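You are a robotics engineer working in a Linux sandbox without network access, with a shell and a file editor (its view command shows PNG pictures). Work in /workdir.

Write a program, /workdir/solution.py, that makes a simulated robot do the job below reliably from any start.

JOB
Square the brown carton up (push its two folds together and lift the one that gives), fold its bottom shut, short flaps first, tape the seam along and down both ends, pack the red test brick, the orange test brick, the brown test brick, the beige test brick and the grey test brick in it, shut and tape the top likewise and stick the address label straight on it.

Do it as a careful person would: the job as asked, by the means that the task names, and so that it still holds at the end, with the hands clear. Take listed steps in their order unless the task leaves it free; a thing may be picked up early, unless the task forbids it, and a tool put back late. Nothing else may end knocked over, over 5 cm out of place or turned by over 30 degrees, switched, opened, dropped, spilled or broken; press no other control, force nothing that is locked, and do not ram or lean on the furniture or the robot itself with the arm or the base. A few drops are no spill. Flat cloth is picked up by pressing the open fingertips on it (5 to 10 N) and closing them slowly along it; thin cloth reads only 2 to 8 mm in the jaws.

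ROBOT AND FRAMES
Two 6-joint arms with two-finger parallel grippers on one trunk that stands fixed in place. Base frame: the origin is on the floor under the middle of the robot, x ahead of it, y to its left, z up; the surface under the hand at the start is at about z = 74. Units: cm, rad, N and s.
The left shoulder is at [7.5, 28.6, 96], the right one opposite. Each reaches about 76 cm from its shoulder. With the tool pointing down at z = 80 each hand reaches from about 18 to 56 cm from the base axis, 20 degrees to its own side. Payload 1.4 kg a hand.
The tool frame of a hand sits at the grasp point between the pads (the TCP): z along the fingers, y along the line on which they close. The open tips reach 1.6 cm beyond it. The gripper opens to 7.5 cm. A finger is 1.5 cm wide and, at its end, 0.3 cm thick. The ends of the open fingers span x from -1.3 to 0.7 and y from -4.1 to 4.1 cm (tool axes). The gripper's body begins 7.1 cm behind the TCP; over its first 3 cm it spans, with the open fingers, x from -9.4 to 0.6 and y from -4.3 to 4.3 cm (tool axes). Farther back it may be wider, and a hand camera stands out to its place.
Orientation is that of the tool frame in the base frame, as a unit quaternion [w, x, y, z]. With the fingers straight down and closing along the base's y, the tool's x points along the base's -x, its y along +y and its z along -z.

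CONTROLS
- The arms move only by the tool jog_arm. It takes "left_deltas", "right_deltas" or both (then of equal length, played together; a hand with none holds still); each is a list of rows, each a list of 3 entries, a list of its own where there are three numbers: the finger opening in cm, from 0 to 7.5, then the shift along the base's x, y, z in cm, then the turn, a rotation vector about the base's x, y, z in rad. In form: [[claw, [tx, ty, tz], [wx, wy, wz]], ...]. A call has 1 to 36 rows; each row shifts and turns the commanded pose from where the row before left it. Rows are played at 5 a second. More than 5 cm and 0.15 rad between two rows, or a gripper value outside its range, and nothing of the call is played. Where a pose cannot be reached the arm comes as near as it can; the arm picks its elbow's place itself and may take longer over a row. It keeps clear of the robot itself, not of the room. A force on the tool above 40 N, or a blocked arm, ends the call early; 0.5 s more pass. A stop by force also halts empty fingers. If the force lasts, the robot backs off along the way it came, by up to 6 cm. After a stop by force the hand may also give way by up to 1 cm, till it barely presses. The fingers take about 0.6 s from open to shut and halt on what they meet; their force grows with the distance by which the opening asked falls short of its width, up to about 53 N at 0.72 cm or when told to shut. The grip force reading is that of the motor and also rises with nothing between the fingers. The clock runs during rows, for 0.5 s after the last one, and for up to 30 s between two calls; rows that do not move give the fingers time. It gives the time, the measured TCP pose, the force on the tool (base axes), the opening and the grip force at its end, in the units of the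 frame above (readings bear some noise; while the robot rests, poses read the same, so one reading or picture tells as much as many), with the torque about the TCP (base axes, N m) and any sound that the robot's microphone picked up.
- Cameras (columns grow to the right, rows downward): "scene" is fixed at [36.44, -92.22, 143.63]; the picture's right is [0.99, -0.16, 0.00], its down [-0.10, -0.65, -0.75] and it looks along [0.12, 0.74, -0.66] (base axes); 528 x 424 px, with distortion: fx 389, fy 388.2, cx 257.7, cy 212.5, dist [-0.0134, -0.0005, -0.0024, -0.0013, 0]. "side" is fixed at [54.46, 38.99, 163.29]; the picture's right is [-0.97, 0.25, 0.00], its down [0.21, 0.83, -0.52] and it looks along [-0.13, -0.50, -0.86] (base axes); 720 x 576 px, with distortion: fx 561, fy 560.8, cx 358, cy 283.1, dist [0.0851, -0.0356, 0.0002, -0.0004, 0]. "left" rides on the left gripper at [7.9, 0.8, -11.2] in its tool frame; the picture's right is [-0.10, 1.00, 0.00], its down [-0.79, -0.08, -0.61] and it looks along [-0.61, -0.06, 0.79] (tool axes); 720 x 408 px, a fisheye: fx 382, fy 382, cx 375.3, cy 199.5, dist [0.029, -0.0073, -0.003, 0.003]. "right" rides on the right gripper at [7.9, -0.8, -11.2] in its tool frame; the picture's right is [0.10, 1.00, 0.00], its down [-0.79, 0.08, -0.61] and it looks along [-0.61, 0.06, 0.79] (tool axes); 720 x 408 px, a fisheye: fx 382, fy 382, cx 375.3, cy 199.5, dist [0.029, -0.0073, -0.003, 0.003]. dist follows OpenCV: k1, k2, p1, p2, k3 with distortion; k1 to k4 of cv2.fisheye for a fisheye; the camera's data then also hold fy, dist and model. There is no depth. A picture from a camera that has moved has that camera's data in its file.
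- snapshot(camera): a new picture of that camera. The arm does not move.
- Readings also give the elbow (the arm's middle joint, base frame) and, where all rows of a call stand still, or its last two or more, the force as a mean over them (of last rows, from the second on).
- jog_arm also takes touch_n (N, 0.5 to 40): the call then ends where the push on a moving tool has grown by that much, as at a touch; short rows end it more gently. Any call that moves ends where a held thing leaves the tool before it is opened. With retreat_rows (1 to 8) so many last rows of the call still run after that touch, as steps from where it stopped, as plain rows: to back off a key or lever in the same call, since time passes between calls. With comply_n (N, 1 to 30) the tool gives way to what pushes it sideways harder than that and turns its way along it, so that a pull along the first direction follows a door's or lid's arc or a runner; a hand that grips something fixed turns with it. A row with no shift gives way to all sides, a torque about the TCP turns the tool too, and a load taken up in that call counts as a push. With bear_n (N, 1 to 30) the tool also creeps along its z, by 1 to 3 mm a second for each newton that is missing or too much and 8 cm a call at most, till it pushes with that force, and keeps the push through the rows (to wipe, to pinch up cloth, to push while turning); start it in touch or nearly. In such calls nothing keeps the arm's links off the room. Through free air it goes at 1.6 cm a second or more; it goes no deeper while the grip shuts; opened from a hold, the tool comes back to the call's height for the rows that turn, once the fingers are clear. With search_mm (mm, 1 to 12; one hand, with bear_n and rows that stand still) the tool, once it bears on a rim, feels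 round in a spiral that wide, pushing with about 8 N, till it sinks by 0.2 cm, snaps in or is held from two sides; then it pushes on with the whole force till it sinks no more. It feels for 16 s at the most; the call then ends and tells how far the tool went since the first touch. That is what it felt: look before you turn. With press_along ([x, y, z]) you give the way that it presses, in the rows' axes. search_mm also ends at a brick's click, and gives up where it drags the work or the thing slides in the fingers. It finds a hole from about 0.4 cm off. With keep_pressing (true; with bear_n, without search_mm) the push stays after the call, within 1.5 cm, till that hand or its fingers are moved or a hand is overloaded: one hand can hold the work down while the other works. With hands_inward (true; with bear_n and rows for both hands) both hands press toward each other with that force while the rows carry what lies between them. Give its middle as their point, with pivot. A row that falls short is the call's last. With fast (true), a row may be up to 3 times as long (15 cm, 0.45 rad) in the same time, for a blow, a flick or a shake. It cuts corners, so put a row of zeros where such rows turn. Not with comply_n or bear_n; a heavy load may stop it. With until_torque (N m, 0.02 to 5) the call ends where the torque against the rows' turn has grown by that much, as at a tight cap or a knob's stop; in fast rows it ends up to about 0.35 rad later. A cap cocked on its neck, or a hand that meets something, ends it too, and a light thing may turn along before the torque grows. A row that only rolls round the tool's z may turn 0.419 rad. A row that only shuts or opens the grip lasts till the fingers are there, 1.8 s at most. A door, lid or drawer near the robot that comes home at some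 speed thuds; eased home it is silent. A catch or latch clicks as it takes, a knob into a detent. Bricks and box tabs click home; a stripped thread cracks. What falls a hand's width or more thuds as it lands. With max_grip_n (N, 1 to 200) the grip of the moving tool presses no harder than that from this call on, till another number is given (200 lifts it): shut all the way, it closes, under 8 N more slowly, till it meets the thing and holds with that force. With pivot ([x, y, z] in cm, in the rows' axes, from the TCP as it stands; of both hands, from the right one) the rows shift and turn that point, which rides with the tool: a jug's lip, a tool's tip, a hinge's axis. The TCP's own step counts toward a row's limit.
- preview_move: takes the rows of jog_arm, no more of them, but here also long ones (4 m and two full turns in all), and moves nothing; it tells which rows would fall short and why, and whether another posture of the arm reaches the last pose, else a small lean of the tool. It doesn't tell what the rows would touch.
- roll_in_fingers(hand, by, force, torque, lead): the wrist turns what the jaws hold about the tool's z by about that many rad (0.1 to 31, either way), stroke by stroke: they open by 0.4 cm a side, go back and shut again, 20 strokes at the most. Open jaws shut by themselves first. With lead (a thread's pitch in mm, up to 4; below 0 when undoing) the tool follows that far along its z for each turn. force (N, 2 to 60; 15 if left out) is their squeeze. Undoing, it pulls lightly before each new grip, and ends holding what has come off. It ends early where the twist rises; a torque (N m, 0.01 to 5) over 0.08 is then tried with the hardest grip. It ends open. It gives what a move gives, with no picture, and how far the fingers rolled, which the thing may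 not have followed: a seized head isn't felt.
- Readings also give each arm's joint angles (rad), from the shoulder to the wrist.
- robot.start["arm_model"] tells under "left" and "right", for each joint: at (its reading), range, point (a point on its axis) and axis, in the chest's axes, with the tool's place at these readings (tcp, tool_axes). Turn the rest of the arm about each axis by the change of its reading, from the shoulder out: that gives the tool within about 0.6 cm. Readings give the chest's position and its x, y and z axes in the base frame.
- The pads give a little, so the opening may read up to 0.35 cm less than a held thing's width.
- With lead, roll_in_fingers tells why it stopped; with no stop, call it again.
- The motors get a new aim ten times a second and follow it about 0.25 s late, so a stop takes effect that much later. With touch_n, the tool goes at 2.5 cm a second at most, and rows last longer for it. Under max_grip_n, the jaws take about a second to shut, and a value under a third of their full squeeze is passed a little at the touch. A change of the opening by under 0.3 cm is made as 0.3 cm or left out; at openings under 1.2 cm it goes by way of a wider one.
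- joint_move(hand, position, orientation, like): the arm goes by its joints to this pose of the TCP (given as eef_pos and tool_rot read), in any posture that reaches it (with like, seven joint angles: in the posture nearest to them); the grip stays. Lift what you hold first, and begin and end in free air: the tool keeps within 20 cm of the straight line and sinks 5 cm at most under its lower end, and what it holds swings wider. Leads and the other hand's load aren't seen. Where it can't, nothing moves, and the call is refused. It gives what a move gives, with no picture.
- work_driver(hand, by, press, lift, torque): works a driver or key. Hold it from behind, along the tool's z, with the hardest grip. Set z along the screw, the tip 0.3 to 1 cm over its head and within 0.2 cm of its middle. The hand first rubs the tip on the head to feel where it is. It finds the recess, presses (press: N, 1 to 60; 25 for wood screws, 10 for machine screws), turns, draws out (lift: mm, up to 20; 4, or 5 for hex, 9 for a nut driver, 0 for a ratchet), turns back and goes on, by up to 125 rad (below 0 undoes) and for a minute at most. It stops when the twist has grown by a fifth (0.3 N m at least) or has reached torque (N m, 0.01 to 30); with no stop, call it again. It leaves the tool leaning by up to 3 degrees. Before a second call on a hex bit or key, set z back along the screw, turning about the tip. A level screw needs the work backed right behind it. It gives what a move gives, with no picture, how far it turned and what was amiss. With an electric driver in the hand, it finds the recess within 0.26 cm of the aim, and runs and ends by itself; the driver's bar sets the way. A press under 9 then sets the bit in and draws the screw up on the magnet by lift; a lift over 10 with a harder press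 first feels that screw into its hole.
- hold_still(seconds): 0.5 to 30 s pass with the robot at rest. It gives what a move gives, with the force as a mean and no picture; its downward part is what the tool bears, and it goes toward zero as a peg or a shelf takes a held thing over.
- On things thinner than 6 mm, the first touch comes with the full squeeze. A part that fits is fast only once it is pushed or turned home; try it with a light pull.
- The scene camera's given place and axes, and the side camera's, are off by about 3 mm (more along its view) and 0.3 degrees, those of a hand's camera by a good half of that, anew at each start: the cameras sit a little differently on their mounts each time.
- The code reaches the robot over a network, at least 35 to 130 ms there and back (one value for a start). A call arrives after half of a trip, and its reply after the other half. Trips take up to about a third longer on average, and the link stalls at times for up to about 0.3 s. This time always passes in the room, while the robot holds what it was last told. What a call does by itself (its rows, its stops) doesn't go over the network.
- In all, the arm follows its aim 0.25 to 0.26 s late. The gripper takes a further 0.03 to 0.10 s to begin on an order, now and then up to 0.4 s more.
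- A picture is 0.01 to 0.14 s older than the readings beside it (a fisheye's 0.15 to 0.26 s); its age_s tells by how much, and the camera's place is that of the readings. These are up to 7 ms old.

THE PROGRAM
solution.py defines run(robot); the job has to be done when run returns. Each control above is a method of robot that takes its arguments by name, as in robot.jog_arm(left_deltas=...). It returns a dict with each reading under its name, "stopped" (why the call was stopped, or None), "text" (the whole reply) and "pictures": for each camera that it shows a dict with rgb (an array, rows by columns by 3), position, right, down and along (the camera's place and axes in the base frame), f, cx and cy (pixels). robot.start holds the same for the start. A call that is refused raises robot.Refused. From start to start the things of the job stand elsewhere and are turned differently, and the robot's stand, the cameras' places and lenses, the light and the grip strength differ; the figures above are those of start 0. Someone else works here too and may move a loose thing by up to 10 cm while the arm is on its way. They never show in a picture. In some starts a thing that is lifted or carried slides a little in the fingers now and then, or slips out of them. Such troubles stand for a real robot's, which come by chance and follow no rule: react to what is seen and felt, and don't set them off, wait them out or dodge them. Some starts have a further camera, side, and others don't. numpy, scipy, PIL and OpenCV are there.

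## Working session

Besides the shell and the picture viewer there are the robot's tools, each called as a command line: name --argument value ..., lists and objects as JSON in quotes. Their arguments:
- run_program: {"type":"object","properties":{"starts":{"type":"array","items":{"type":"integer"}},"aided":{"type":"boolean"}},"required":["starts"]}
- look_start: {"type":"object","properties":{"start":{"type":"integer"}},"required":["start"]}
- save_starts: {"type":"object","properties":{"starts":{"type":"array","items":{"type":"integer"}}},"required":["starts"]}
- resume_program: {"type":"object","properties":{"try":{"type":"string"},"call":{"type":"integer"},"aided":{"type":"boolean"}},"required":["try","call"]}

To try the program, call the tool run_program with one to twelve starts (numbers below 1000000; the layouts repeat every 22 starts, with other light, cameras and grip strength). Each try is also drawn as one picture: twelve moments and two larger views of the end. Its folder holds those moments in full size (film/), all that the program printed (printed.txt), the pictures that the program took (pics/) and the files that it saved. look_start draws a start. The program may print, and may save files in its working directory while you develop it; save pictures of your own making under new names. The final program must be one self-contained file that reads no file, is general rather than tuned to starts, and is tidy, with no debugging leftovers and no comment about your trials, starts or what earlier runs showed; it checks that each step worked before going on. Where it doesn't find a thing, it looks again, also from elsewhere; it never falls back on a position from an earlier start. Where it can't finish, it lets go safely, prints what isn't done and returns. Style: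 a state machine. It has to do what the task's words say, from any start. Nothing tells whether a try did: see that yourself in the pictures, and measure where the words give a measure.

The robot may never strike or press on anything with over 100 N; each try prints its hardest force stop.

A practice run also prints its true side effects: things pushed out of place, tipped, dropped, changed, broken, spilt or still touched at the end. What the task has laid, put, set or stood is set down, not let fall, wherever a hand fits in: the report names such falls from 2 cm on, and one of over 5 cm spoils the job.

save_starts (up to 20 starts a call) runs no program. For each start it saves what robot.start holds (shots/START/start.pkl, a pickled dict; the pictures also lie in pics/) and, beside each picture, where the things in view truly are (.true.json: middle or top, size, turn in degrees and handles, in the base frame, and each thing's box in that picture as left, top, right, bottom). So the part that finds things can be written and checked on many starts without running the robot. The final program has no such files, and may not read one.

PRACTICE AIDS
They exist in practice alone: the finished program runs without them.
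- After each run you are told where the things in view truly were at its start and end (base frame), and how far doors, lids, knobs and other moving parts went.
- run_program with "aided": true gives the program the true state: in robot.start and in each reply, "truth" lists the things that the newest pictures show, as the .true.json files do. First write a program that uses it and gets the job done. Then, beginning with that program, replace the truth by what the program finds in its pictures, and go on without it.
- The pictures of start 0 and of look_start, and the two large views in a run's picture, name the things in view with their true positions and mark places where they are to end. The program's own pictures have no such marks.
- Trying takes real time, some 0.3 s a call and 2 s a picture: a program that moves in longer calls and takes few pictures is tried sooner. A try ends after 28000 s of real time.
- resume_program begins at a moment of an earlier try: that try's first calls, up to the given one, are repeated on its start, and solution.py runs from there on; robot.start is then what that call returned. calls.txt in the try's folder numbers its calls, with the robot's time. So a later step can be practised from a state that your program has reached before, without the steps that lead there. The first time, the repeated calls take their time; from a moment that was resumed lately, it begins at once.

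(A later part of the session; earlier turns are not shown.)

```bash
cd /workdir && cat src/g_square.py; for r in 281 283 287; do dev/st 082_start$r; done
```

```text
VIEW_CARTON = {"left": Pose((37, 4, 105), heading(-75, 42)), "right": Pose((30, -50, 103), heading(30, 46))}
FOLD_LIMIT = 135


def standing(upright, place, flaps):
    return Thing(partial(standing_shape, upright), (*place, 90 if upright else 85, *flaps), (1 if upright else 8, 15, 15, 15, 15), hinges=[4, 5, 6, 7])


def at_left_fold(place, gap=0.0, height=0.0, push=0.0, down=0.0, tilt=27):
    """The command that sets the closed left fingertips on the table by the flat carton's left fold."""
    R = turn(X, -tilt) @ turn(Y, -15) @ frame(-Z, -X)
    return ARMS["left"].lean(place * tip(R, (-1, 12.3 + gap, height)), place.R @ vec(0, -push, -down))


def at_right_fold(place, claw, angle, push=0.0, down=0.0, gap=0.0, rise=0.0):
    """The command that holds the right fold at an angle: against the closed fingers, or between the open ones."""
    R = turn(X, 14 if claw else -3) @ turn(Y, -32) @ frame(-Z, -X)
    point = vec(-1, -12.2 - gap - (0 if claw else 0.4), rise - np.interp(angle, (2, 10, 30), (0.3, 0.6, 1.5))) + 17 * (turn(X, -angle) @ -Y)
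    return ARMS["right"].lean(place * tip(R, point + claw / 2 * R[:, 1]), place.R @ vec(0, push, -down), place(point))


class Squaring(Gun):
    """From the flat carton to one that stands square and bottom up at the work place."""

    def squaring_room(self, numbers):
        """Above 0 where the carton can be squared up, and 1 or more where there is room and reach to spare."""
        place = on_table(numbers)
        folded = body_points(tube_shape((*numbers[:3], FOLD_LIMIT)))
        hand = arm_balls("left", at_left_fold(place, gap=1.5), 0)
        room = clearance(np.vstack([folded, hand]), self.obstacles())
        reach = min(ARMS["left"].margin(at_left_fold(place, 1, push=15, down=10)),
                    ARMS["right"].margin(*(at_right_fold(place, *state) for state in ((0, 10, 21), (OPEN, 30, 0, 0, 1), (OPEN, 80, 0, 0, 2, 6)))))
        return min((room - 1.5) / 2.5, (reach - 3) / 14, (place((0, 12, 0))[0] - 35.5) / 2.5)

    def squaring_place(self):
        """The nearest good place for squaring the carton up, at the turn that it has."""
        x, y, yaw = self.carton.numbers[:3]
        if self.squaring_room((x, y, yaw)) > 0.3:
            return vec(x, y, yaw)
        return max((vec(a, b, yaw) for a in range(38, 52, 2) for b in range(-38, -12, 2)),
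                   key=lambda p: min(self.squaring_room(p), 1) - 0.01 * math.hypot(p[0] - x, p[1] - y) - 0.025 * max(46 - p[0], 0))

    def find_work_place(self):
        """Where the carton stands while it is folded, taped and packed: turned so that both hands reach all along its seam."""
        for place in np.linspace((43.5, -26, 33), (41.5, -38, 25), 13):
            if clearance(body_points(carton(on_table(place, WALL), SPREAD, SHUT)), self.obstacles()) > 4.5:
                break
        return place

    def clear_gun(self):
        """Moves the gun out of the way of the carton and the hands."""
        room = Block(on_table(self.squaring_place()) * Pose(-11 * Y), (29, 46, 40))
        lying = Block(on_table(self.carton.numbers) * Pose(-8.5 * Y), (28, 43, 40))
        self.move_gun(next((p for p in PARKING if clearance(body_points(gun_shape(p)), [room, lying]) > 0.5), PARKING[-1]))

    def slide_carton(self):
        """Slides the flat carton under the open fingertips of the right hand to where it can be squared up."""
        rig, arm, goal = self.rig, ARMS["right"], self.squaring_place()
        if np.allclose(goal, self.carton.numbers[:3]):
            return
        self.carton = Thing(flat_shape, self.carton.numbers[:3])
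        tool = tip(heading(0, 62), (0, -8.5, 1.0))
        if not self.approach("right", self.carton, lambda: on_table(self.carton.numbers, 9) * tool, OPEN):
            raise Setback("the carton was not where it had been", "seek_carton")
        start, end = on_table(self.carton.numbers), on_table(goal) * Pose(-1.3 * X)
        routes = [[start, start.shifted(start.R @ vec(back, -right, 0)), end] for back, right in ((0, 0.5), (0, 3), (0, 7), (-4, 3))]

        def room(route):
            steps = [a.towards(b, t) for a, b in zip(route, route[1:]) for t in (0.4, 0.7, 1)]
            points = np.vstack([body_points(flat_shape((*s.p[:2], yaw_of(s)))) for s in steps])
            return min(clearance(points, self.obstacles() + blocks_of(self.gun.parts())), 1.5)

        route = max(routes, key=room)
        self.note("route %.1f to %s" % (room(route), goal))
        rig.move(right=[(start * tool).shifted(2 * Z), arm.lean(start * tool, -7 * Z)], speed=1.2, rest=2)
        rig.move(right=[arm.lean(b * tool, 4 * unit(b.p - a.p) - 7 * Z) for a, b in zip(route, route[1:])], speed=1.2, rest=3)
        rig.move(right=[rig.pose("right").shifted(-0.5 * Z), (end * tool).shifted(12 * Z)], speed=2, rest=2)
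        self.carton.numbers[:3] = goal
        if not self.look(self.carton, "right", "scene"):
            raise Setback("the carton was not seen after sliding it", "seek_carton")
        if self.squaring_room(self.carton.numbers) < min(0, self.squaring_room(goal)) - 0.2 - 0.3 * self.tries:
            raise Setback("the carton did not slide to its place")

    def face_folds(self):
        """Takes the open hands over the two folds of the lying carton and finds it afresh. Gives the angle between its walls."""
        self.carton = tube = Thing(tube_shape, np.r_[self.carton.numbers, 2][:4], (20,), hinges=[3])
        for _ in range(3):
            place, opened = on_table(tube.numbers), tube.numbers[3]
            ready = {"left": at_left_fold(place, 3 + opened / 20, 9), "right": at_right_fold(place, OPEN, opened + 6, gap=1, rise=7)}
            for hand in HANDS:
                self.travel(hand, ready[hand], OPEN)
            self.rig.settle(**ready)
            if not self.look(tube, *HANDS, count=60):
                break
            if place.gap(on_table(tube.numbers))[0] < 2 and abs(tube.numbers[3] - opened) < 15:
                return tube.numbers[3]
        raise Setback("the carton was not where it had been", "seek_carton")

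    def set_left_at_fold(self):
        place = on_table(self.carton.numbers)
        self.rig.move(left=[at_left_fold(place, 1.2, 4), at_left_fold(place, 0.9, 1.5)], claws={"left": 0}, speed=1.2)
        self.rig.move(left=at_left_fold(place, 0.8, down=3), speed=0.4)

    def press_folds(self, claw, *steps, speed=0.8):
        """Each step is the right fold's angle and the forces, inward and downward, on it. Gives the gap between the hands."""
        rig, place, tilt = self.rig, on_table(self.carton.numbers), (27, 22, 32)[self.tries % 3]
        if not rig.move(left=[at_left_fold(place, 0.8, 0, 0.72 * push, 6 + push / 5, tilt) for _, push, _ in steps],
                        right=[at_right_fold(place * Pose(1.1 * Y), claw, *step) for step in steps], speed=speed, rest=2):
            raise Setback("the hands were stopped at the folds")
        self.note("th %d" % steps[-1][0])
        return (rig.pose("left")(TIP) - rig.pose("right")(TIP)) @ place.R[:, 1]

    def open_carton(self):
        """Pushes the two folds together and lifts the right one, which gives, so far that it does not lie flat again."""
        rig, opened = self.rig, self.face_folds()
        if opened > 16:
            return
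        if self.squaring_room(self.carton.numbers) < -0.9 and self.visits["slide_carton"] < 4:
            raise Setback("the carton has been moved", "slide_carton")
        place = on_table(self.carton.numbers)
        self.set_left_at_fold()
        rig.move(right=[at_right_fold(place, 0, opened, gap=1.5, rise=rise) for rise in (4, 1.3)], claws={"right": 0}, speed=1.2)
        rig.move(right=at_right_fold(place, 0, opened, gap=1.2), speed=0.4)
        flat = self.press_folds(0, (opened, 0, 0), (opened, 6, 0), speed=0.6)
        force = 23 if opened < 6 else 12
        self.press_folds(0, (opened + 7, 6, 0), (opened + 8, 9, 0))
        closer = flat - self.press_folds(0, (opened + 10, force, 0), (opened + 13, force, 0), (opened + 16, force - 3, 0), (34, 10, 0), (42, 6, 0), speed=1.5)
        self.note("closer %.1f" % closer)
        if not 2.5 < closer < 7:
            self.press_folds(0, (opened, 5, 0), (opened, 0, 0))
            raise Setback("the carton did not open")
        self.press_folds(0, (52, 5, 0), (64, 4, 0), (77, 4, 1), speed=1.2)
        self.press_folds(0, (70, 0, 0), (50, 0, 0), (35, 0, 0), speed=1.8)
        rig.move(right=[at_right_fold(place, 0, 30, gap=2.5), at_right_fold(place, 0, 30, gap=2, rise=6)], left=at_left_fold(place, 1.5, 1), speed=2)
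        self.carton.numbers[3] = 22

    def square(self):
        """Hooks the right fold and takes it far past square, from where the tube springs back to square."""
        rig, opened = self.rig, self.face_folds()
        if opened < 10:
            raise Setback("the carton lies flat", "open_carton")
        place = on_table(self.carton.numbers)
        self.set_left_at_fold()
        rig.move(right=at_right_fold(place, OPEN, opened, gap=1), speed=1.5)
        steps = ((opened, 2, 0), (35, 3, 0), (45, 5, 0), (60, 5, 0), (70, 5, 2), (80, 4, 6), (90, 4, 10))
        self.press_folds(OPEN, *(step for step in steps if step[0] >= min(opened, 90)))
        place = place * Pose(1.1 * Y)
        rig.move(left=[at_left_fold(place, 2, 3, tilt=35), at_left_fold(place, 4, 7, tilt=35), at_left_fold(place, 13, 13)])
        rig.move(left=VIEW_CARTON["left"].shifted(10 * Y - 6 * Z), claws={"left": OPEN})
        rig.move(right=[at_right_fold(place, OPEN, a, 2, down) for a, down in ((105, 10), (120, 9), (FOLD_LIMIT, 8))], speed=1, rest=4)
        self.note("over")
        rig.move(right=[at_right_fold(place, OPEN, a, rise=rise) for a, rise in ((128, 1), (112, 2), (98, 2.5), (90, 7))], speed=1.5, rest=4)
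        self.carton.numbers[3] = 85
        if not self.look(self.carton, "left", "scene", count=60):
            raise Setback("the carton was not seen after squaring it", "seek_carton")
        self.note("rest %s" % self.carton.numbers)
        if self.carton.numbers[3] < 74:
            raise Setback("the carton does not stay square")

    def tip_up(self, depth, bend):
        """Pinches the upper flap of the lying carton and stands the carton on its far end at the work place.

        depth is how far that end lies from the middle of the walls; the flap ends bent in by bend degrees."""
        rig, landing = self.rig, on_table(self.work_place) * Pose((2 - WIDTH / 2, 0, 0))

        def path(side, skew, along, dip):
            shear = -8.5 * math.cos(math.radians(self.carton.numbers[3]))
            start, poses = on_table(self.carton.numbers) * Pose((depth, shear, 0)), []
            for part, angle, bent, lift in ((0, 0, -dip, 0), (0.1, 20, -dip / 2, 2), (0.6, 40, -8, 2.5), (1, 55, -7, 2),
                                            (1, 68, 0.1 * bend, 0.3), (1, 80, 0.6 * bend, -0.6), (1, 90, bend, -0.7)):
                walls = start.towards(landing, part).shifted(lift * Z) * Pose(R=turn(Y, angle)) * Pose((-depth, 0, WIDTH / 2))
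                flap = walls * Pose((-WALL / 2, 0, LONG), turn(Y, -bent))
                poses.append(flap * Pose((-6.4, along + shear, 0), turn(Z, skew) @ frame(X, side * Y)))
            level_with_flap = poses[0].shifted((TABLE + WIDTH + 0.2 - poses[0].p[2]) * Z)
            return [level_with_flap * Pose(-5 * Z), level_with_flap, *poses]

        def merit(way):
            side, skew, along, dip = way
            poses = path(*way)
            margin = ARMS["right"].margin(*poses)
            margin = ease("right", *poses[:4]) if margin > 5 else margin
            return min(margin, 11) - abs(skew) / 12 - abs(along) / 3 - dip / 6

        way = max(((side, side * skew, side * along, dip) for side in (1, -1) for skew in (12, 0, -15, -30) for along in (-2, 1.5, 5) for dip in (15, 22, 29)), key=merit)
        self.note("way %d %d %d %d" % way + " %.0f" % ease("right", *path(*way)))
        if not self.approach("right", self.carton, lambda: path(*way)[0].shifted(4 * Z), OPEN, cameras=("left", "scene")):
            raise Setback("the carton was not where it had been", "seek_carton")
        ahead, inside, grip, *swing = path(*way)
        rig.move(right=[ahead, inside], speed=1.5)
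        rig.move(right=grip.shifted(-0.3 * Z), speed=1, claws={"right": 0}, rest=3)
        self.note("pinched %.2f" % rig.width("right"))
        if rig.width("right") < 0.12:
            rig.move(right=ahead, claws={"right": OPEN})
            raise Setback("the flap is not in the fingers")
        rig.move(right=swing, speed=1.2, spin=4, rest=2)
        self.note("stood")
        if rig.width("right") < 0.12:
            raise Setback("the flap has slipped out of the fingers", "seek_carton")
        rig.move(right=rig.pose("right"), speed=0.7)
        rig.grip("right", 5)
        rig.move(right=(swing[-1] * Pose(-5 * Z)).turned(turn(landing.R[:, 1], -15)).shifted(2 * Z), speed=2)

    def stand_up(self):
        self.work_place = self.find_work_place()
        self.tip_up(WALL / 2 + FLAP, 16)
        self.carton = standing(False, self.work_place, SPREAD)
        self.inspect()

    def inspect(self):
        """Finds the standing carton's place and its flaps' angles. Gives the pictures."""
        for hand in reversed(HANDS):
            self.travel(hand, VIEW_CARTON[hand], OPEN)
        self.rig.wait(0.5)
        shots = self.eyes.shoot(*self.eyes.errors)
        if not self.eyes.refind(self.carton, shots, 100):
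            raise Setback("the carton does not stand at the work place", "seek_carton")
        self.note("inspected")
        return shots
--- 082_start281
survey#0 cpu 1;clear_gun#20 cpu 26;slide_carton#31 cpu 27;open_carton#40 cpu 29;square#55 cpu 30;stand_up#72 cpu 32;stage_gun#89 cpu 35;crease_flaps#89 cpu 35;short_flaps#104 cpu 36;long_flaps#135 cpu 40;shut_flaps#151 cpu 42;shut_flaps: carton has strayed from work place;shift_carton#157 cpu 44;shut_flaps#169 cpu 49;tape#186 cpu 54;stow_gun#233 cpu 58;check_tape#241 cpu 59;lay_over#251 cpu 62;stand_upright#263 cpu 62;pack#279 cpu 66;set_brick#286 cpu 66;pack#293 cpu 67;put_brick#301 cpu 67;pack#312 cpu 68;pack: orange brick has been moved;pack#319 cpu 68;put_brick#326 cpu 69;pack#337 cpu 70;set_brick#345 cpu 70;pack#351 cpu 70;put_brick#359 cpu 71;pack#370 cpu 72;set_brick#378 cpu 72;pack#385 cpu 73;put_brick#395 cpu 73;pack#407 cpu 76;set_brick#415 cpu 76;pack#420 cpu 77;put_brick#430 cpu 77;pack#442 cpu 80;spread_flaps#442 cpu 80;short_flaps#454 cpu 80;long_flaps#478 cpu 84;shut_flaps#503 cpu 88;tape#521 cpu 92;stow_gun#569 cpu 96;check_tape#576 cpu 97;fetch_label#586 cpu 99;stick_label#597 cpu 101;rub_label#615 cpu 103;return_gun#633 cpu 105;END done #644;The carton is packed, taped and labelled.;== return_gun t1424 from #633 real 2637 cpu 105
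--- 082_start283
survey#0 cpu 1;clear_gun#20 cpu 28;slide_carton#32 cpu 30;open_carton#40 cpu 31;square#55 cpu 32;stand_up#72 cpu 33;stage_gun#89 cpu 39;crease_flaps#103 cpu 39;short_flaps#119 cpu 40;long_flaps#143 cpu 44;shut_flaps#161 cpu 46;shut_flaps: carton has strayed from work place;shift_carton#167 cpu 49;shut_flaps#179 cpu 54;tape#198 cpu 59;stow_gun#248 cpu 63;check_tape#255 cpu 64;lay_over#265 cpu 66;stand_upright#278 cpu 67;pack#295 cpu 70;put_brick#303 cpu 70;pack#314 cpu 71;pack: brick is not in hand;seek_bricks#324 cpu 72;pack#336 cpu 85;put_brick#344 cpu 85;pack#355 cpu 86;put_brick#366 cpu 86;pack#378 cpu 90;set_brick#385 cpu 90;pack#391 cpu 91;put_brick#398 cpu 91;pack#409 cpu 92;set_brick#416 cpu 93;pack#423 cpu 93;put_brick#432 cpu 93;pack#444 cpu 95;spread_flaps#444 cpu 95;short_flaps#456 cpu 96;long_flaps#480 cpu 100;shut_flaps#505 cpu 103;tape#523 cpu 108;stow_gun#574 cpu 112;check_tape#582 cpu 112;fetch_label#592 cpu 114;stick_label#602 cpu 115;rub_label#630 cpu 119;return_gun#648 cpu 121;END done #662;The carton is packed, taped and labelled.;== return_gun t1432 from #648 real 2733 cpu 121
--- 082_start287
survey#0 cpu 1;clear_gun#20 cpu 26;slide_carton#33 cpu 27;open_carton#42 cpu 28;square#57 cpu 29;stand_up#73 cpu 31;stage_gun#90 cpu 34;crease_flaps#90 cpu 34;short_flaps#106 cpu 35;long_flaps#137 cpu 39;long_flaps: a short flap stands open;short_flaps#143 cpu 41;long_flaps#166 cpu 45;long_flaps: a short flap stands open;short_flaps#171 cpu 47;short_flaps: carton has strayed from work place;shift_carton#176 cpu 48;short_flaps#189 cpu 53;long_flaps#212 cpu 56;shut_flaps#228 cpu 58;tape#247 cpu 64;stow_gun#295 cpu 67;check_tape#303 cpu 68;lay_over#313 cpu 70;stand_upright#325 cpu 71;pack#340 cpu 75;put_brick#346 cpu 76;pack#357 cpu 77;set_brick#365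 cpu 77;pack#371 cpu 79;put_brick#379 cpu 79;pack#390 cpu 80;set_brick#398 cpu 81;pack#405 cpu 81;put_brick#413 cpu 82;pack#425 cpu 84;set_brick#432 cpu 84;pack#438 cpu 84;put_brick#446 cpu 85;pack#457 cpu 86;set_brick#464 cpu 86;pack#470 cpu 87;put_brick#478 cpu 88;pack#489 cpu 89;spread_flaps#489 cpu 89;short_flaps#501 cpu 89;long_flaps#532 cpu 93;shut_flaps#558 cpu 97;tape#578 cpu 102;stow_gun#627 cpu 105;check_tape#635 cpu 105;fetch_label#645 cpu 108;stick_label#655 cpu 109;rub_label#673 cpu 112;return_gun#691 cpu 115;END done #702;The carton is packed, taped and labelled.;== return_gun t1570 from #691 real 2884 cpu 115
```

View /workdir/runs/082_start302/film.png

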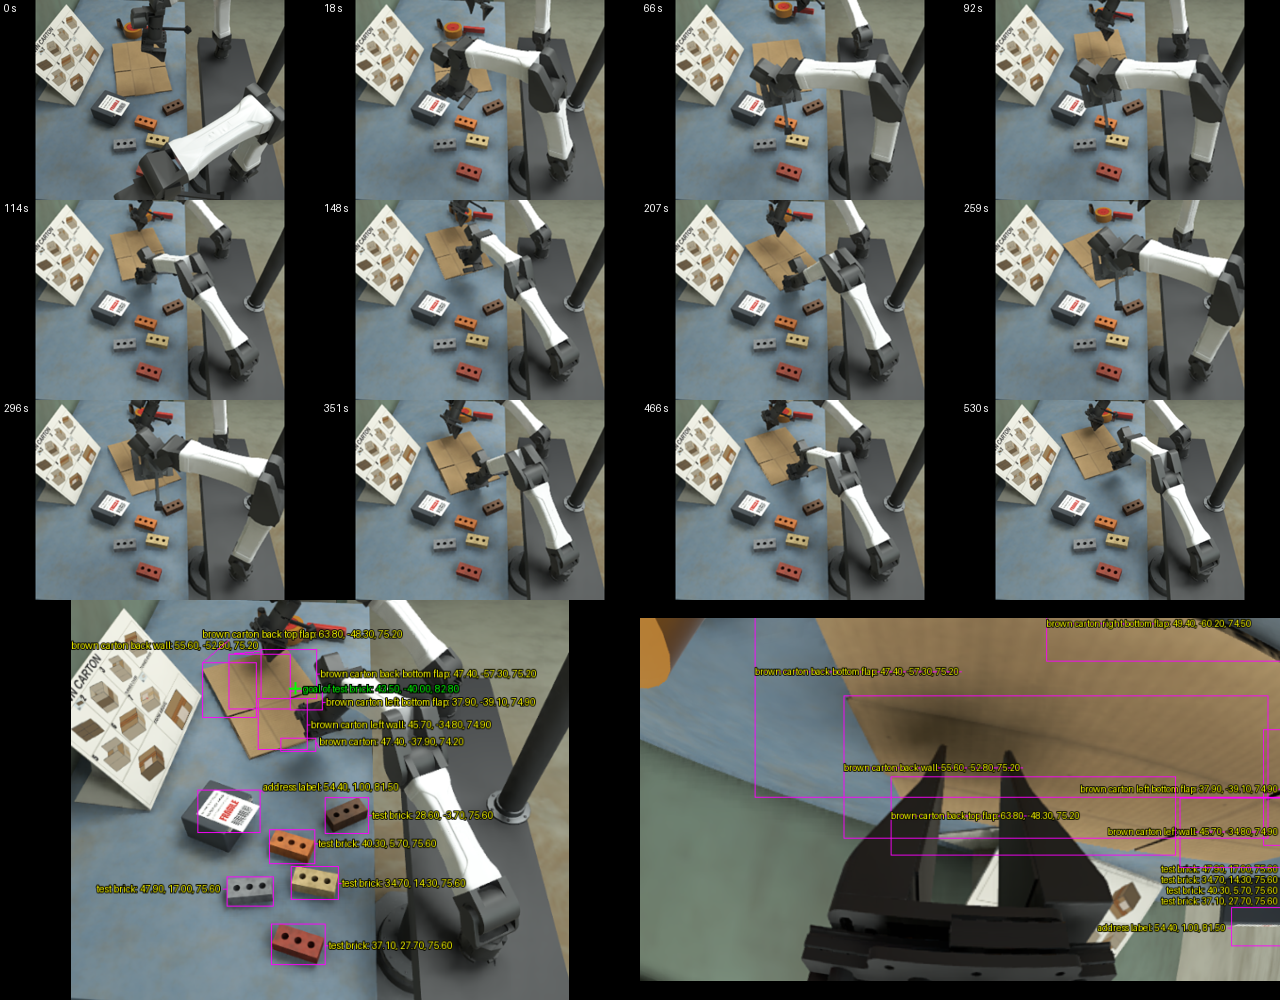

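```bash
cd /workdir && sed -n '/== open_carton t92/,/== open_carton t137/p' runs/082_start302/log.txt | cut -c1-260; echo ......; sed -n '/== open_carton t175/,/== open_carton t219/p' runs/082_start302/log.txt | cut -c1-260; echo ......;  sed -n '/== open_carton t296/,/== square t376/p' runs/082_start302/log.txt | cut -c1-260; ls runs/082_start302 runs/082_start302/film | head -40
```

```text
== open_carton t92 from #42 real 187 cpu 28
   look [(47, 'left'), (48, 'right')] tube_shape True 123/152 [ 44.4 -34.3  14.4   1.6] moved [-0.4 -0.2 -0.1]
   TRUE #53 th 1 carton [45.3, -33.8, 74.6] yaw -67.0 tilt 2
   TRUE #54 th 9 carton [45.1, -31.5, 74.6] yaw -69.0 tilt 2
   TRUE #55 th 42 carton [45.7, -34.5, 74.6] yaw -69.0 tilt 2
   TRUE #55 closer 11.4 carton [45.7, -34.5, 74.6] yaw -69.0 tilt 2
   TRUE #56 th 1 carton [46.3, -37.7, 74.6] yaw -64.0 tilt 2
open_carton: the carton did not open
== open_carton t137 from #60 real 251 cpu 30
......
== open_carton t175 from #83 real 307 cpu 36
#86 t184 jog l p[ 35.9 -14.8  84.3] F[ 1. -0.  1.] w7.47 | r p[ 53.6 -53.3  87.6] F[-0.  1.  2.] w7.50 stops so far: 1 // stopped in row 3 (right hand): the arm was blocked; the commanded pose is now the measured one
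#87 t186 jog l p[ 35.9 -14.9  85.5] F[ 5. -9. -3.] w7.47 | r p[ 53.6 -52.9  87.1] F[-4.  2.  1.] w7.50 stops so far: 1
   look [(88, 'left'), (89, 'right')] tube_shape True 144/147 [ 43.2 -29.5  20.5   2.3] moved [ 0.  -0.5 -1. ]
#90 t189 jog l p[ 37.3 -17.5  78.9] F[-3.  4.  1.] w0.00 stops so far: 1
#91 t192 jog l p[ 36.8 -17.1  76.9] F[-1.  1.  6.] w0.00 stops so far: 1
#92 t195 jog r p[ 54.  -58.   80.4] F[-13.   5.  13.] w0.00 stops so far: 1
#93 t196 jog r p[ 52.5 -56.1  76.2] F[-12.   7.   4.] w0.00 stops so far: 1
#94 t200 jog l p[ 36.8 -17.3  77. ] F[-3.  6.  6.] w0.00 | r p[ 52.2 -52.2  76. ] F[-2. -3.  8.] w0.00 stops so far: 1
   TRUE #94 th 2 carton [40.8, -28.9, 74.6] yaw -54.0 tilt 2
#95 t202 jog l p[ 36.8 -17.3  77.1] F[-1.  6.  4.] w0.00 | r p[ 50.9 -49.1  76.4] F[ 3. -5.  0.] w0.00 stops so far: 1
   TRUE #95 th 10 carton [40.9, -28.9, 74.6] yaw -54.0 tilt 2
#96 t207 jog l p[ 36.6 -19.1  77. ] F[ 1. -5.  2.] w0.00 | r p[ 49.  -45.8  83.4] F[ 4. -2. -1.] w0.00 stops so far: 1
   TRUE #96 th 42 carton [41.0, -31.5, 74.2] yaw -53.0 tilt 0
   TRUE #96 closer 9.2 carton [41.0, -31.5, 74.2] yaw -53.0 tilt 0
#97 t212 jog l p[ 36.5 -18.8  76.8] F[ 2. -7.  2.] w0.00 | r p[ 53.1 -53.9  76.3] F[-6.  5.  2.] w0.00 stops so far: 1
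   TRUE #97 th 2 carton [42.2, -33.4, 74.3] yaw -52.0 tilt 0
open_carton: the carton did not open
#98 t214 jog l p[ 36.6 -19.4  78.4] F[ 2. -4. -2.] w2.51 stops so far: 1
#99 t216 jog l p[ 34.7 -17.6  84.4] F[ 2. -3. -2.] w2.51 stops so far: 1
#100 t217 jog r p[ 53.5 -54.   76.6] F[-6.  2. -2.] w2.51 stops so far: 1
#101 t219 jog r p[ 50.8 -53.8  81.5] F[-2.  2. -3.] w2.51 stops so far: 1
== open_carton t219 from #101 real 362 cpu 37
......
== open_carton t296 from #146 real 481 cpu 51
#147 t301 jog l p[ 33.2 -15.2  85.2] F[-1.  4.  1.] w7.47 stops so far: 2
#148 t304 jog r p[ 52.6 -50.   84.1] F[ 9. -6.  1.] w7.50 stops so far: 2
#149 t306 jog l p[ 33.2 -15.3  85.2] F[ 1. -1.  2.] w7.47 | r p[ 53.9 -50.6  85.9] F[ 4. -4.  1.] w7.50 stops so far: 2
#150 t307 jog l p[ 33.  -15.   84.8] F[ 2. -1.  1.] w7.47 | r p[ 54.2 -50.8  86.8] F[ 6. -5.  1.] w7.50 stops so far: 2
   look [(151, 'left'), (152, 'right')] tube_shape True 146/148 [ 42.1 -29.1  27.2   3.5] moved [ 0.3 -0.8 -0.3]
#153 t310 jog l p[ 34.1 -17.4  77.1] F[-3.  6.  3.] w0.00 stops so far: 2
#154 t313 jog l p[ 34.1 -17.3  76.8] F[-5. 10. 12.] w0.00 stops so far: 2
#155 t316 jog r p[ 55.  -54.6  76.8] F[-12.   8.   1.] w0.00 stops so far: 2
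#156 t317 jog r p[ 55.6 -54.8  76.4] F[-2.  1.  1.] w0.00 stops so far: 2
#157 t321 jog l p[ 34.2 -17.6  76.8] F[-7. 13. 13.] w0.00 | r p[ 54.1 -52.   76.1] F[ 0. -4.  3.] w0.00 stops so far: 2
   TRUE #157 th 3 carton [41.9, -26.5, 74.2] yaw -63.0 tilt 0
#158 t324 jog l p[ 34.2 -17.6  76.9] F[-4.  8. 12.] w0.00 | r p[ 54.1 -51.7  78. ] F[  9. -11.  -2.] w0.00 stops so far: 2
   TRUE #158 th 11 carton [42.0, -26.4, 74.8] yaw -63.0 tilt 2
#159 t328 jog l p[ 34.2 -17.5  76.8] F[-4.  6. 14.] w0.00 | r p[ 52.8 -49.   85.4] F[ 8. -8. -0.] w0.00 stops so far: 2
   TRUE #159 th 42 lw 36; carton [42.0, -26.4, 74.3] yaw -62.0 tilt 0
   TRUE #159 closer 3.1 lw 36; carton [42.0, -26.4, 74.3] yaw -62.0 tilt 0
#160 t331 jog l p[ 34.1 -17.5  76.8] F[-3.  5. 14.] w0.00 | r p[ 48.9 -41.1  91.5] F[ 6. -6.  4.] w0.00 stops so far: 2
   TRUE #160 th 77 lw 75; carton [42.3, -26.5, 74.3] yaw -62.0 tilt 1
#161 t334 jog l p[ 34.1 -17.4  76.7] F[-3.  6. 14.] w0.00 | r p[ 53.3 -50.5  83.8] F[-6.  5.  0.] w0.00 stops so far: 2
   TRUE #161 th 35 lw 29; carton [42.0, -26.5, 74.2] yaw -63.0 tilt 0
#162 t336 jog l p[ 34.3 -17.2  77.2] F[ 3. -4. -1.] w0.00 | r p[ 55.  -53.6  88.7] F[ 8. -6.  2.] w0.00 stops so far: 2
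== square t336 from #162 real 537 cpu 52
#163 t338 jog l p[ 32.8 -14.4  85.3] F[ 0. -2.  3.] w7.50 stops so far: 2
#164 t340 jog r p[ 52.3 -49.1  89.3] F[10. -6.  1.] w7.47 stops so far: 2
#165 t341 jog l p[ 32.6 -14.4  83.8] F[-3.  4.  1.] w7.50 | r p[ 53.  -49.8  90.3] F[-0. -0. -0.] w7.47 stops so far: 2
#166 t342 jog l p[ 33.  -15.   84.6] F[-1.  1. -2.] w7.50 | r p[ 52.6 -49.6  90.1] F[-4.  3. -1.] w7.47 stops so far: 2
   look [(167, 'left'), (168, 'right')] tube_shape True 155/163 [ 42.8 -29.3  27.4  18.8] moved [ 0.7 -0.2  0.2]
#169 t346 jog l p[ 35.3 -18.5  77.9] F[-2.  2.  1.] w0.00 stops so far: 2
#170 t349 jog l p[ 35.3 -18.7  77.6] F[-5.  7. 11.] w0.00 stops so far: 2
#171 t351 jog r p[ 53.8 -50.4  81.2] F[-10.   7.  -0.] w7.47 stops so far: 2
#172 t356 jog l p[ 35.7 -19.6  77.6] F[-2.  4. 10.] w0.00 | r p[ 48.8 -41.5  88.8] F[ 6. -4. -0.] w7.47 stops so far: 2
#173 t360 jog l p[ 35.7 -19.6  77.6] F[-3.  6.  9.] w0.00 | r p[ 41.1 -33.   90. ] F[ 6. -4. -0.] w7.47 stops so far: 2
   TRUE #173 th 90 carton [43.3, -28.5, 74.2] yaw -62.0 tilt 0
#174 t362 jog l p[29.4 -6.6 89.3] F[ 1. -4. -1.] w0.00 stops so far: 2
#175 t367 jog l p[37.5 14.2 99. ] F[-4. -0. -2.] w7.50 stops so far: 2
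#176 t371 jog r p[ 36.1 -24.3  85.3] F[ 5. -2. -0.] w7.47 stops so far: 2
   TRUE #176 over carton [42.2, -26.9, 74.2] yaw -63.0 tilt 0
#177 t376 jog r p[ 45.1 -35.   99.3] F[-6.  4. -3.] w7.47 stops so far: 2
   look [(178, 'left'), (179, 'scene')] tube_shape True 255/258 [ 42.  -28.1  26.6   1.8] moved [-0.8  1.3 -0.9]
   TRUE #179 rest [ 42.   -28.06  26.56   1.83] carton [42.2, -26.9, 74.2] yaw -63.0 tilt 0
square: the carton does not stay square
== square t376 from #179 real 590 cpu 54
runs/082_start302:
calls.txt
ckpt.pkl
film
film.png
log.txt
pics
printed.txt
solution.py

runs/082_start302/film:
00_0s.png
01_18s.png
02_66s.png
03_92s.png
04_114s.png
05_148s.png
06_207s.png
07_259s.png
08_296s.png
09_351s.png
10_466s.png
11_530s.png
```

```bash
cd /workdir && cat src/b_rig.py
```

```text
class Setback(Exception):
    """A step did not work out; the state named, or else the same one, is to be tried next.

    A state that only looks or tidies up leads back to the one that failed, or to the one named as then."""

    def __init__(self, reason, state=None, then=None):
        super().__init__(reason)
        self.state, self.then = state, then


class Rig:
    """Both arms: keeps track of the poses aimed at and plays paths as rows, with the joints' friction made up for."""

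    FRICTION = vec(0.27, 0.9, 0.35, 0.57, 0.47, 0.42)  # degrees by which each joint trails its command
    SAG = vec(0, 0.15, -0.8, 0, 0, 0)

    def __init__(self, robot):
        self.robot = robot
        self.last = robot.start
        self.aim = {h: self.pose(h) for h in HANDS}
        self.sent = {h: self.reading(h) for h in HANDS}
        self.drag = {h: np.zeros(6) for h in HANDS}
        self.claw = {h: OPEN for h in HANDS}
        self.heard, self.stops = Counter(), 0

    def reading(self, hand):
        w, x, y, z = self.last[hand + "_tool_rot"]
        return Pose(self.last[hand + "_eef_pos"], Rotation.from_quat([x, y, z, w]).as_matrix())

    def joints(self, hand):
        return np.degrees(np.delete(self.last[hand + "_joint angles"], 2))

    def pose(self, hand):
        return ARMS[hand].chain(self.joints(hand) + ARMS[hand].offsets)[0]

    def calibrate(self, hand, error):
        arm = ARMS[hand]
        motors = arm.solve(self.aim[hand])[0] - arm.offsets
        arm.calibrate(error)
        self.aim[hand] = arm.chain(motors + arm.offsets)[0]

    def force(self, hand):
        return np.array(self.last.get(hand + "_mean force", self.last[hand + "_wrist_force"]))

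    def width(self, hand):
        return self.last[hand + "_grip_width"]

    def commands(self, hand, poses):
        """What to command for these poses: each joint leads by its friction, in the way that it goes."""
        arm, out = ARMS[hand], []
        low, high = (arm.LIMITS + arm.RESERVE / 2).T
        before = arm.solve(self.aim[hand])[0]
        for pose in poses:
            q = arm.solve(pose)[0]
            self.drag[hand] = np.clip(self.drag[hand] + np.clip(3 * (q - before), -0.7, 0.7), -1, 1)
            motors = q - arm.offsets + self.drag[hand] * self.FRICTION + self.SAG
            out.append(NOMINAL[hand].chain(np.clip(motors, low, high))[0])
            before = q
        return out

    def even(self, paths):
        """The same paths, of one length and with every step that is too long for a row split up."""
        out, before = {h: [] for h in paths}, dict(self.aim)
        for k in range(max(map(len, paths.values()))):
            step = {h: path[min(k, len(path) - 1)] for h, path in paths.items()}
            gaps = [before[h].gap(pose) for h, (pose, _) in step.items()]
            n = max(1, *(math.ceil(max(d / 3.6, a / 6.5)) for d, a in gaps))
            for h, (pose, claw) in step.items():
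                out[h] += [(before[h].towards(pose, (i + 1) / n), claw) for i in range(n)]
                before[h] = pose
        return out

    def jog(self, paths):
        """One call with these rows. Gives the number of rows that were played."""
        sent = {h: self.commands(h, [pose for pose, _ in path]) for h, path in paths.items()}
        rows = {h + "_deltas": [[float(claw), (b.p - a.p).tolist(), rotvec(b.R @ a.R.T).tolist()]
                                for a, b, (_, claw) in zip([self.sent[h]] + sent[h], sent[h], path)] for h, path in paths.items()}
        try:
            self.last = self.robot.jog_arm(**rows)
        except self.robot.Refused as refusal:
            raise Setback(f"a move was refused: {refusal}") from refusal
        self.heard.update(re.findall(r"\w+", self.last.get("heard") or ""))
        ended = re.search(r"(?:out of reach.*?|stopped in )row (\d+)", self.last["text"])
        played = min(int(ended[1]) if ended else np.inf, *map(len, paths.values()))
        for hand, path in paths.items():
            (self.aim[hand], self.claw[hand]), self.sent[hand] = path[played - 1], sent[hand][played - 1]
        return played

    def play(self, paths):
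        """Plays, for each hand named, a list of (pose, opening), one a row. Tells whether all rows ran.

        It goes on after a row that falls just short, and, a little wider, after open fingers have lost touch with something.
        Any stop takes the push off both hands; that of a hand which was not at fault is built up again."""
        paths, ran = self.even({h: [(ARMS[h].nearest(pose), claw) for pose, claw in path] for h, path in paths.items()}), True
        for _ in range(12):
            count, idle = max(map(len, paths.values())), {h: self.reading(h) for h in HANDS if h not in paths}
            played = self.jog({h: path[:math.ceil(count / math.ceil(count / 36))] for h, path in paths.items()})
            text, paths = self.last["text"], {h: path[played:] for h, path in paths.items()}
            short = re.search(r"\(row \d+: (.*?); short by ([\d.]+) cm", text)
            if self.last["stopped"]:
                parted = [h for h in HANDS if f"({h} hand): the held thing left" in text and self.claw[h] > 0]
                going = [h for h in HANDS if parted or (ran and h not in paths and f"({h} hand)" not in text)]
                paths, ran = {h: [(self.aim[h], self.claw[h]), *paths.get(h, [])] for h in going}, ran and bool(parted)
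                for h in parted:
                    paths[h] = [(pose, max(claw, min(self.claw[h] + 0.35, OPEN)) if claw else 0) for pose, claw in paths[h]]
                self.aim, self.sent = {h: self.pose(h) for h in HANDS}, {h: idle.get(h) or self.reading(h) for h in HANDS}
                self.stops += 1
                if not paths:
                    return False
                paths = self.even(paths)
            elif "out of reach" in text and (not short or "meet" in short[1] or float(short[2]) > 1):
                return False
            elif played == count:
                return ran
        return False

    def move(self, speed=3.0, spin=6.0, rest=1, claws=None, **goals):
        """Takes the hands named through their poses in straight lines, in step with each other."""
        goals = {h: [g] if isinstance(g, Pose) else list(g) for h, g in goals.items()}
        claws = {**self.claw, **(claws or {})}
        paths = {h: [] for h in goals}
        here = dict(self.aim)
        for k in range(max(len(g) for g in goals.values())):
            there = {h: g[min(k, len(g) - 1)] for h, g in goals.items()}
            gaps = [here[h].gap(there[h]) for h in goals]
            n = max(1, *(math.ceil(max(d / speed, a / spin) - 1e-6) for d, a in gaps))
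            for h in goals:
                paths[h] += [(here[h].towards(there[h], (i + 1) / n), claws[h]) for i in range(n)]
            here = there
        return self.play({h: path + [path[-1]] * rest for h, path in paths.items()})

    def grip(self, hand, claw, rows=3):
        return self.play({hand: [(self.aim[hand], claw)] * rows})

    def wait(self, seconds):
        self.last = self.robot.hold_still(seconds=seconds)

    def glide(self, claws=None, **goals):
        """Takes the hands named through their poses with every joint turning evenly."""
        claws, paths = {**self.claw, **(claws or {})}, {}
        for hand, goal in goals.items():
            stops = [self.aim[hand], *([goal] if isinstance(goal, Pose) else goal)]
            poses = [pose for a, b in zip(stops, stops[1:]) for pose in ARMS[hand].swing(a, b)]
            paths[hand] = [(pose, claws[hand]) for pose in poses + poses[-1:]]
        return self.play(paths)

    def catch_up(self, hand, aim):
        """In free air, takes the standing command to be the one for this aim."""
        self.aim[hand] = aim
        self.sent[hand] = self.commands(hand, [aim])[0]

    def unwind(self, hand):
        """Lifts an arm a little, by its joints, and turns those that have been pushed to their ends back into range."""
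        joints = np.clip(self.joints(hand) - (0, 4, 0, 0, 0, 0), *(Arm.LIMITS + (8, -8)).T)
        goal = NOMINAL[hand].chain(joints)[0]
        with suppress(self.robot.Refused):
            self.last = self.robot.joint_move(hand=hand, position=goal.p.tolist(), like=np.insert(np.radians(joints), 2, 0).tolist(),
                                              orientation=np.roll(Rotation.from_matrix(goal.R).as_quat(), 1).tolist())
        self.aim[hand], self.sent[hand] = self.pose(hand), self.reading(hand)

    def settle(self, within=0.35, **expected):
        """In free air, corrects the command till the tools are read where they are expected."""
        expected = {hand: ARMS[hand].nearest(pose) for hand, pose in expected.items()}
        for _ in range(2):
            goals = {}
            for hand, pose in expected.items():
                distance, angle = self.pose(hand).gap(pose)
                if distance > within or angle > 2:
                    goals[hand] = self.aim[hand]
                    self.catch_up(hand, self.pose(hand) * pose.inv() * self.aim[hand])
            if not goals:
                break
            self.move(**goals, speed=1.5)
```

```bash
cd /workdir && cat src/a_base.py | sed -n 1,260p
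```

```text
import itertools
import math
import re
from collections import Counter
from contextlib import suppress
from functools import lru_cache, partial

import cv2
import numpy as np
from scipy.optimize import least_squares
from scipy.spatial.transform import Rotation

X, Y, Z = np.eye(3)
HANDS = ("left", "right")
OPEN = 7.5
TABLE = 74.0
TIP = np.array([0, 0, 1.6])


def vec(*v):
    return np.array(v, float)


def unit(v):
    v = np.asarray(v, float)
    return v / np.linalg.norm(v)


def from_rotvec(v):
    return cv2.Rodrigues(np.array(v, float))[0]


def rotvec(R):
    return Rotation.from_matrix(R).as_rotvec()


def turn(axis, degrees):
    """Rotation matrix about an axis."""
    return from_rotvec(unit(axis) * math.radians(degrees))


def frame(z, x_hint):
    """Tool axes with the fingers along z and the camera's side towards x_hint."""
    z = unit(z)
    x = unit(np.asarray(x_hint, float) - z * np.dot(x_hint, z))
    return np.column_stack([x, np.cross(z, x), z])


def wrap(degrees, period=360.0):
    return (degrees + period / 2) % period - period / 2


class Pose:
    """A place and axes; a * b chains two poses, a(points) maps points."""

    def __init__(self, p=(0, 0, 0), R=None):
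        self.p = np.array(p, float)
        self.R = np.eye(3) if R is None else np.array(R, float)

    def __mul__(self, other):
        return Pose(self.p + self.R @ other.p, self.R @ other.R)

    def __call__(self, points):
        return np.asarray(points, float) @ self.R.T + self.p

    def inv(self):
        return Pose(-self.R.T @ self.p, self.R.T)

    def shifted(self, d):
        return Pose(self.p + np.asarray(d, float), self.R)

    def turned(self, R, about=None):
        about = self.p if about is None else np.asarray(about, float)
        return Pose(about + R @ (self.p - about), R @ self.R)

    def towards(self, other, t):
        return Pose(self.p + t * (other.p - self.p), from_rotvec(t * rotvec(other.R @ self.R.T)) @ self.R)

    def gap(self, other):
        """Distance in cm and angle in degrees to another pose."""
        return np.linalg.norm(other.p - self.p), math.degrees(np.linalg.norm(rotvec(other.R @ self.R.T)))


class Arm:
    """The six joints of one arm in closed form; the left arm mirrors the right."""

    LIMITS = np.array([[-148, 173], [-88, 118], [14, 175], [-88, 88], [2, 178], [-118, 118]], float)
    RESERVE = np.array([[3, -3], [3, -3], [12, -3], [3, -3], [3, -3], [3, -3]], float)
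    SPRINGS = np.radians([8000, 8000, 8000, 1000, 1000, 1000])  # N cm per degree
    UPPER, FORE, FORE_TILT, WRIST, HAND, OFFSET = 26.4, 25.22, 13.76, 7.4, 16.63, 4.4

    def __init__(self, hand, error=np.zeros(9)):
        self.sign = 1 if hand == "right" else -1
        self.calibrate(error)

    def calibrate(self, error):
        """error holds the degrees by which each joint stands beyond its reading, then the tool's shift in mid reach."""
        self.offsets = np.array(error[:6], float)
        self.limits = self.LIMITS + self.offsets[:, None]
        self.base = vec(6, -30 * self.sign, 96)
        middle = Pose((38, -18 * self.sign, 85), frame(-Z, -X))
        self.base = self.base + middle.p + error[6:9] - self.chain(self.solve(middle)[0] + self.offsets)[0].p

    def solve(self, pose):
        """Joint angles in degrees for a pose, and the reach left over in cm."""
        x, _, z = pose.R.T
        wrist = pose.p - self.OFFSET * x - self.HAND * z - self.base
        out = unit(vec(wrist[0], wrist[1], 0))
        pitch = math.atan2(-z[2], z @ out)
        yaw = math.asin(np.clip(z @ np.cross(Z, out), -1, 1))
        under = -math.sin(pitch) * out - math.cos(pitch) * Z
        roll = math.atan2(np.cross(under, x) @ z, under @ x)
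        r, h = wrist @ out - 2 - self.WRIST * math.cos(pitch), wrist[2] + self.WRIST * math.sin(pitch)
        span = math.hypot(r, h)
        bend = math.acos(np.clip((span ** 2 - self.UPPER ** 2 - self.FORE ** 2) / (2 * self.UPPER * self.FORE), -1, 1))
        lean = math.atan2(r, h) - math.atan2(self.FORE * math.sin(bend), self.UPPER + self.FORE * math.cos(bend))
        swing, lean, bend, pitch, yaw, roll = np.degrees([math.atan2(out[1], out[0]), lean, bend, pitch, yaw, roll])
        elbow = bend + self.FORE_TILT
        q = vec(self.sign * swing, lean, elbow, wrap(pitch - lean - elbow + 90), 90 - self.sign * yaw, self.sign * roll)
        return q, self.UPPER + self.FORE - span

    def chain(self, q):
        """The tool's pose at these joint angles, with each joint's axis and a point on it."""
        s = self.sign
        R, at = turn(Z, s * q[0]), self.base
        axes, points = [s * Z], [at]
        links = [(2 * X, Y, q[1]), (self.UPPER * Z, Y, q[2] - 90),
                 (self.FORE * (turn(Y, -self.FORE_TILT) @ X), Y, q[3]),
                 (self.WRIST * X, -s * Z, q[4] - 90), (0 * X, s * X, q[5])]
        for link, axis, angle in links:
            at = at + R @ link
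            axes.append(R @ axis)
            points.append(at)
            R = R @ turn(axis, angle)
        tool = Pose(at, R) * Pose((self.HAND, 0, -self.OFFSET), frame(X, -Z))
        return tool, np.array(axes), np.array(points)

    def lean(self, pose, force, at=None):
        """The command under which the soft arm rests at a pose while it exerts a force at a point."""
        q, _ = self.solve(pose)
        tool, axes, points = self.chain(q)
        at = pose(TIP) if at is None else at
        bent = self.chain(q + np.cross(axes, at - points) @ force / self.SPRINGS)[0]
        return bent * tool.inv() * pose

    def nearest(self, pose):
        """The pose itself if it is within reach, else one that keeps its fingertips and gives up some of its turn."""
        low, high = (self.limits + self.RESERVE).T
        q, spare = self.solve(pose)
        if spare > 0 and (low <= q).all() and (q <= high).all():
            return pose

        def miss(angles):
            tool = self.chain(angles)[0]
            return np.r_[tool(TIP) - pose(TIP), 4 * rotvec(tool.R @ pose.R.T)]

        return self.chain(least_squares(miss, np.clip(q, low + 0.1, high - 0.1), bounds=(low, high), max_nfev=25).x)[0]

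    def swing(self, start, end):
        """The poses, one a row, on the way from one pose to another with every joint turning evenly."""
        a, b = (self.solve(self.nearest(pose))[0] for pose in (start, end))
        count = max(1, math.ceil(np.abs(b - a).max() / 6))
        return [self.chain(a + (i + 1) / count * (b - a))[0] for i in range(count)]

    def margin(self, *poses):
        """Degrees to the nearest joint limit over these poses; a cm of spare reach counts as ten."""
        worst = np.inf
        for pose in poses:
            q, spare = self.solve(pose)
            worst = min(worst, (q - self.limits[:, 0]).min(), (self.limits[:, 1] - q).min(), 10 * spare)
        return worst


ARMS = {hand: Arm(hand) for hand in HANDS}  # as they truly are, once calibrated
NOMINAL = {hand: Arm(hand) for hand in HANDS}  # as the robot takes them to be


def tip(R, point):
    """The tool pose with these axes whose fingertips are at a point."""
    return Pose(np.asarray(point, float) - R @ TIP, R)


def heading(azimuth, dip, camera=-Z):
    """Tool axes with the fingers pointing along an azimuth and so many degrees below the horizon."""
    return frame(turn(Z, azimuth) @ turn(Y, dip) @ X, camera)


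def plumb(ahead, left):
    """Tool axes with the camera to the left and the fingers pointing down, swung ahead and left by so many degrees."""
    return turn(Y, -ahead) @ turn(X, left) @ frame(-Z, Y)


def level(point, yaw):
    return Pose(point, turn(Z, yaw))


def yaw_of(pose):
    return math.degrees(math.atan2(pose.R[1, 0], pose.R[0, 0]))


def nudge(step):
    """A small pose from a shift in cm and a rotation vector in degrees."""
    return Pose(step[:3], from_rotvec(np.radians(step[3:6])))
```

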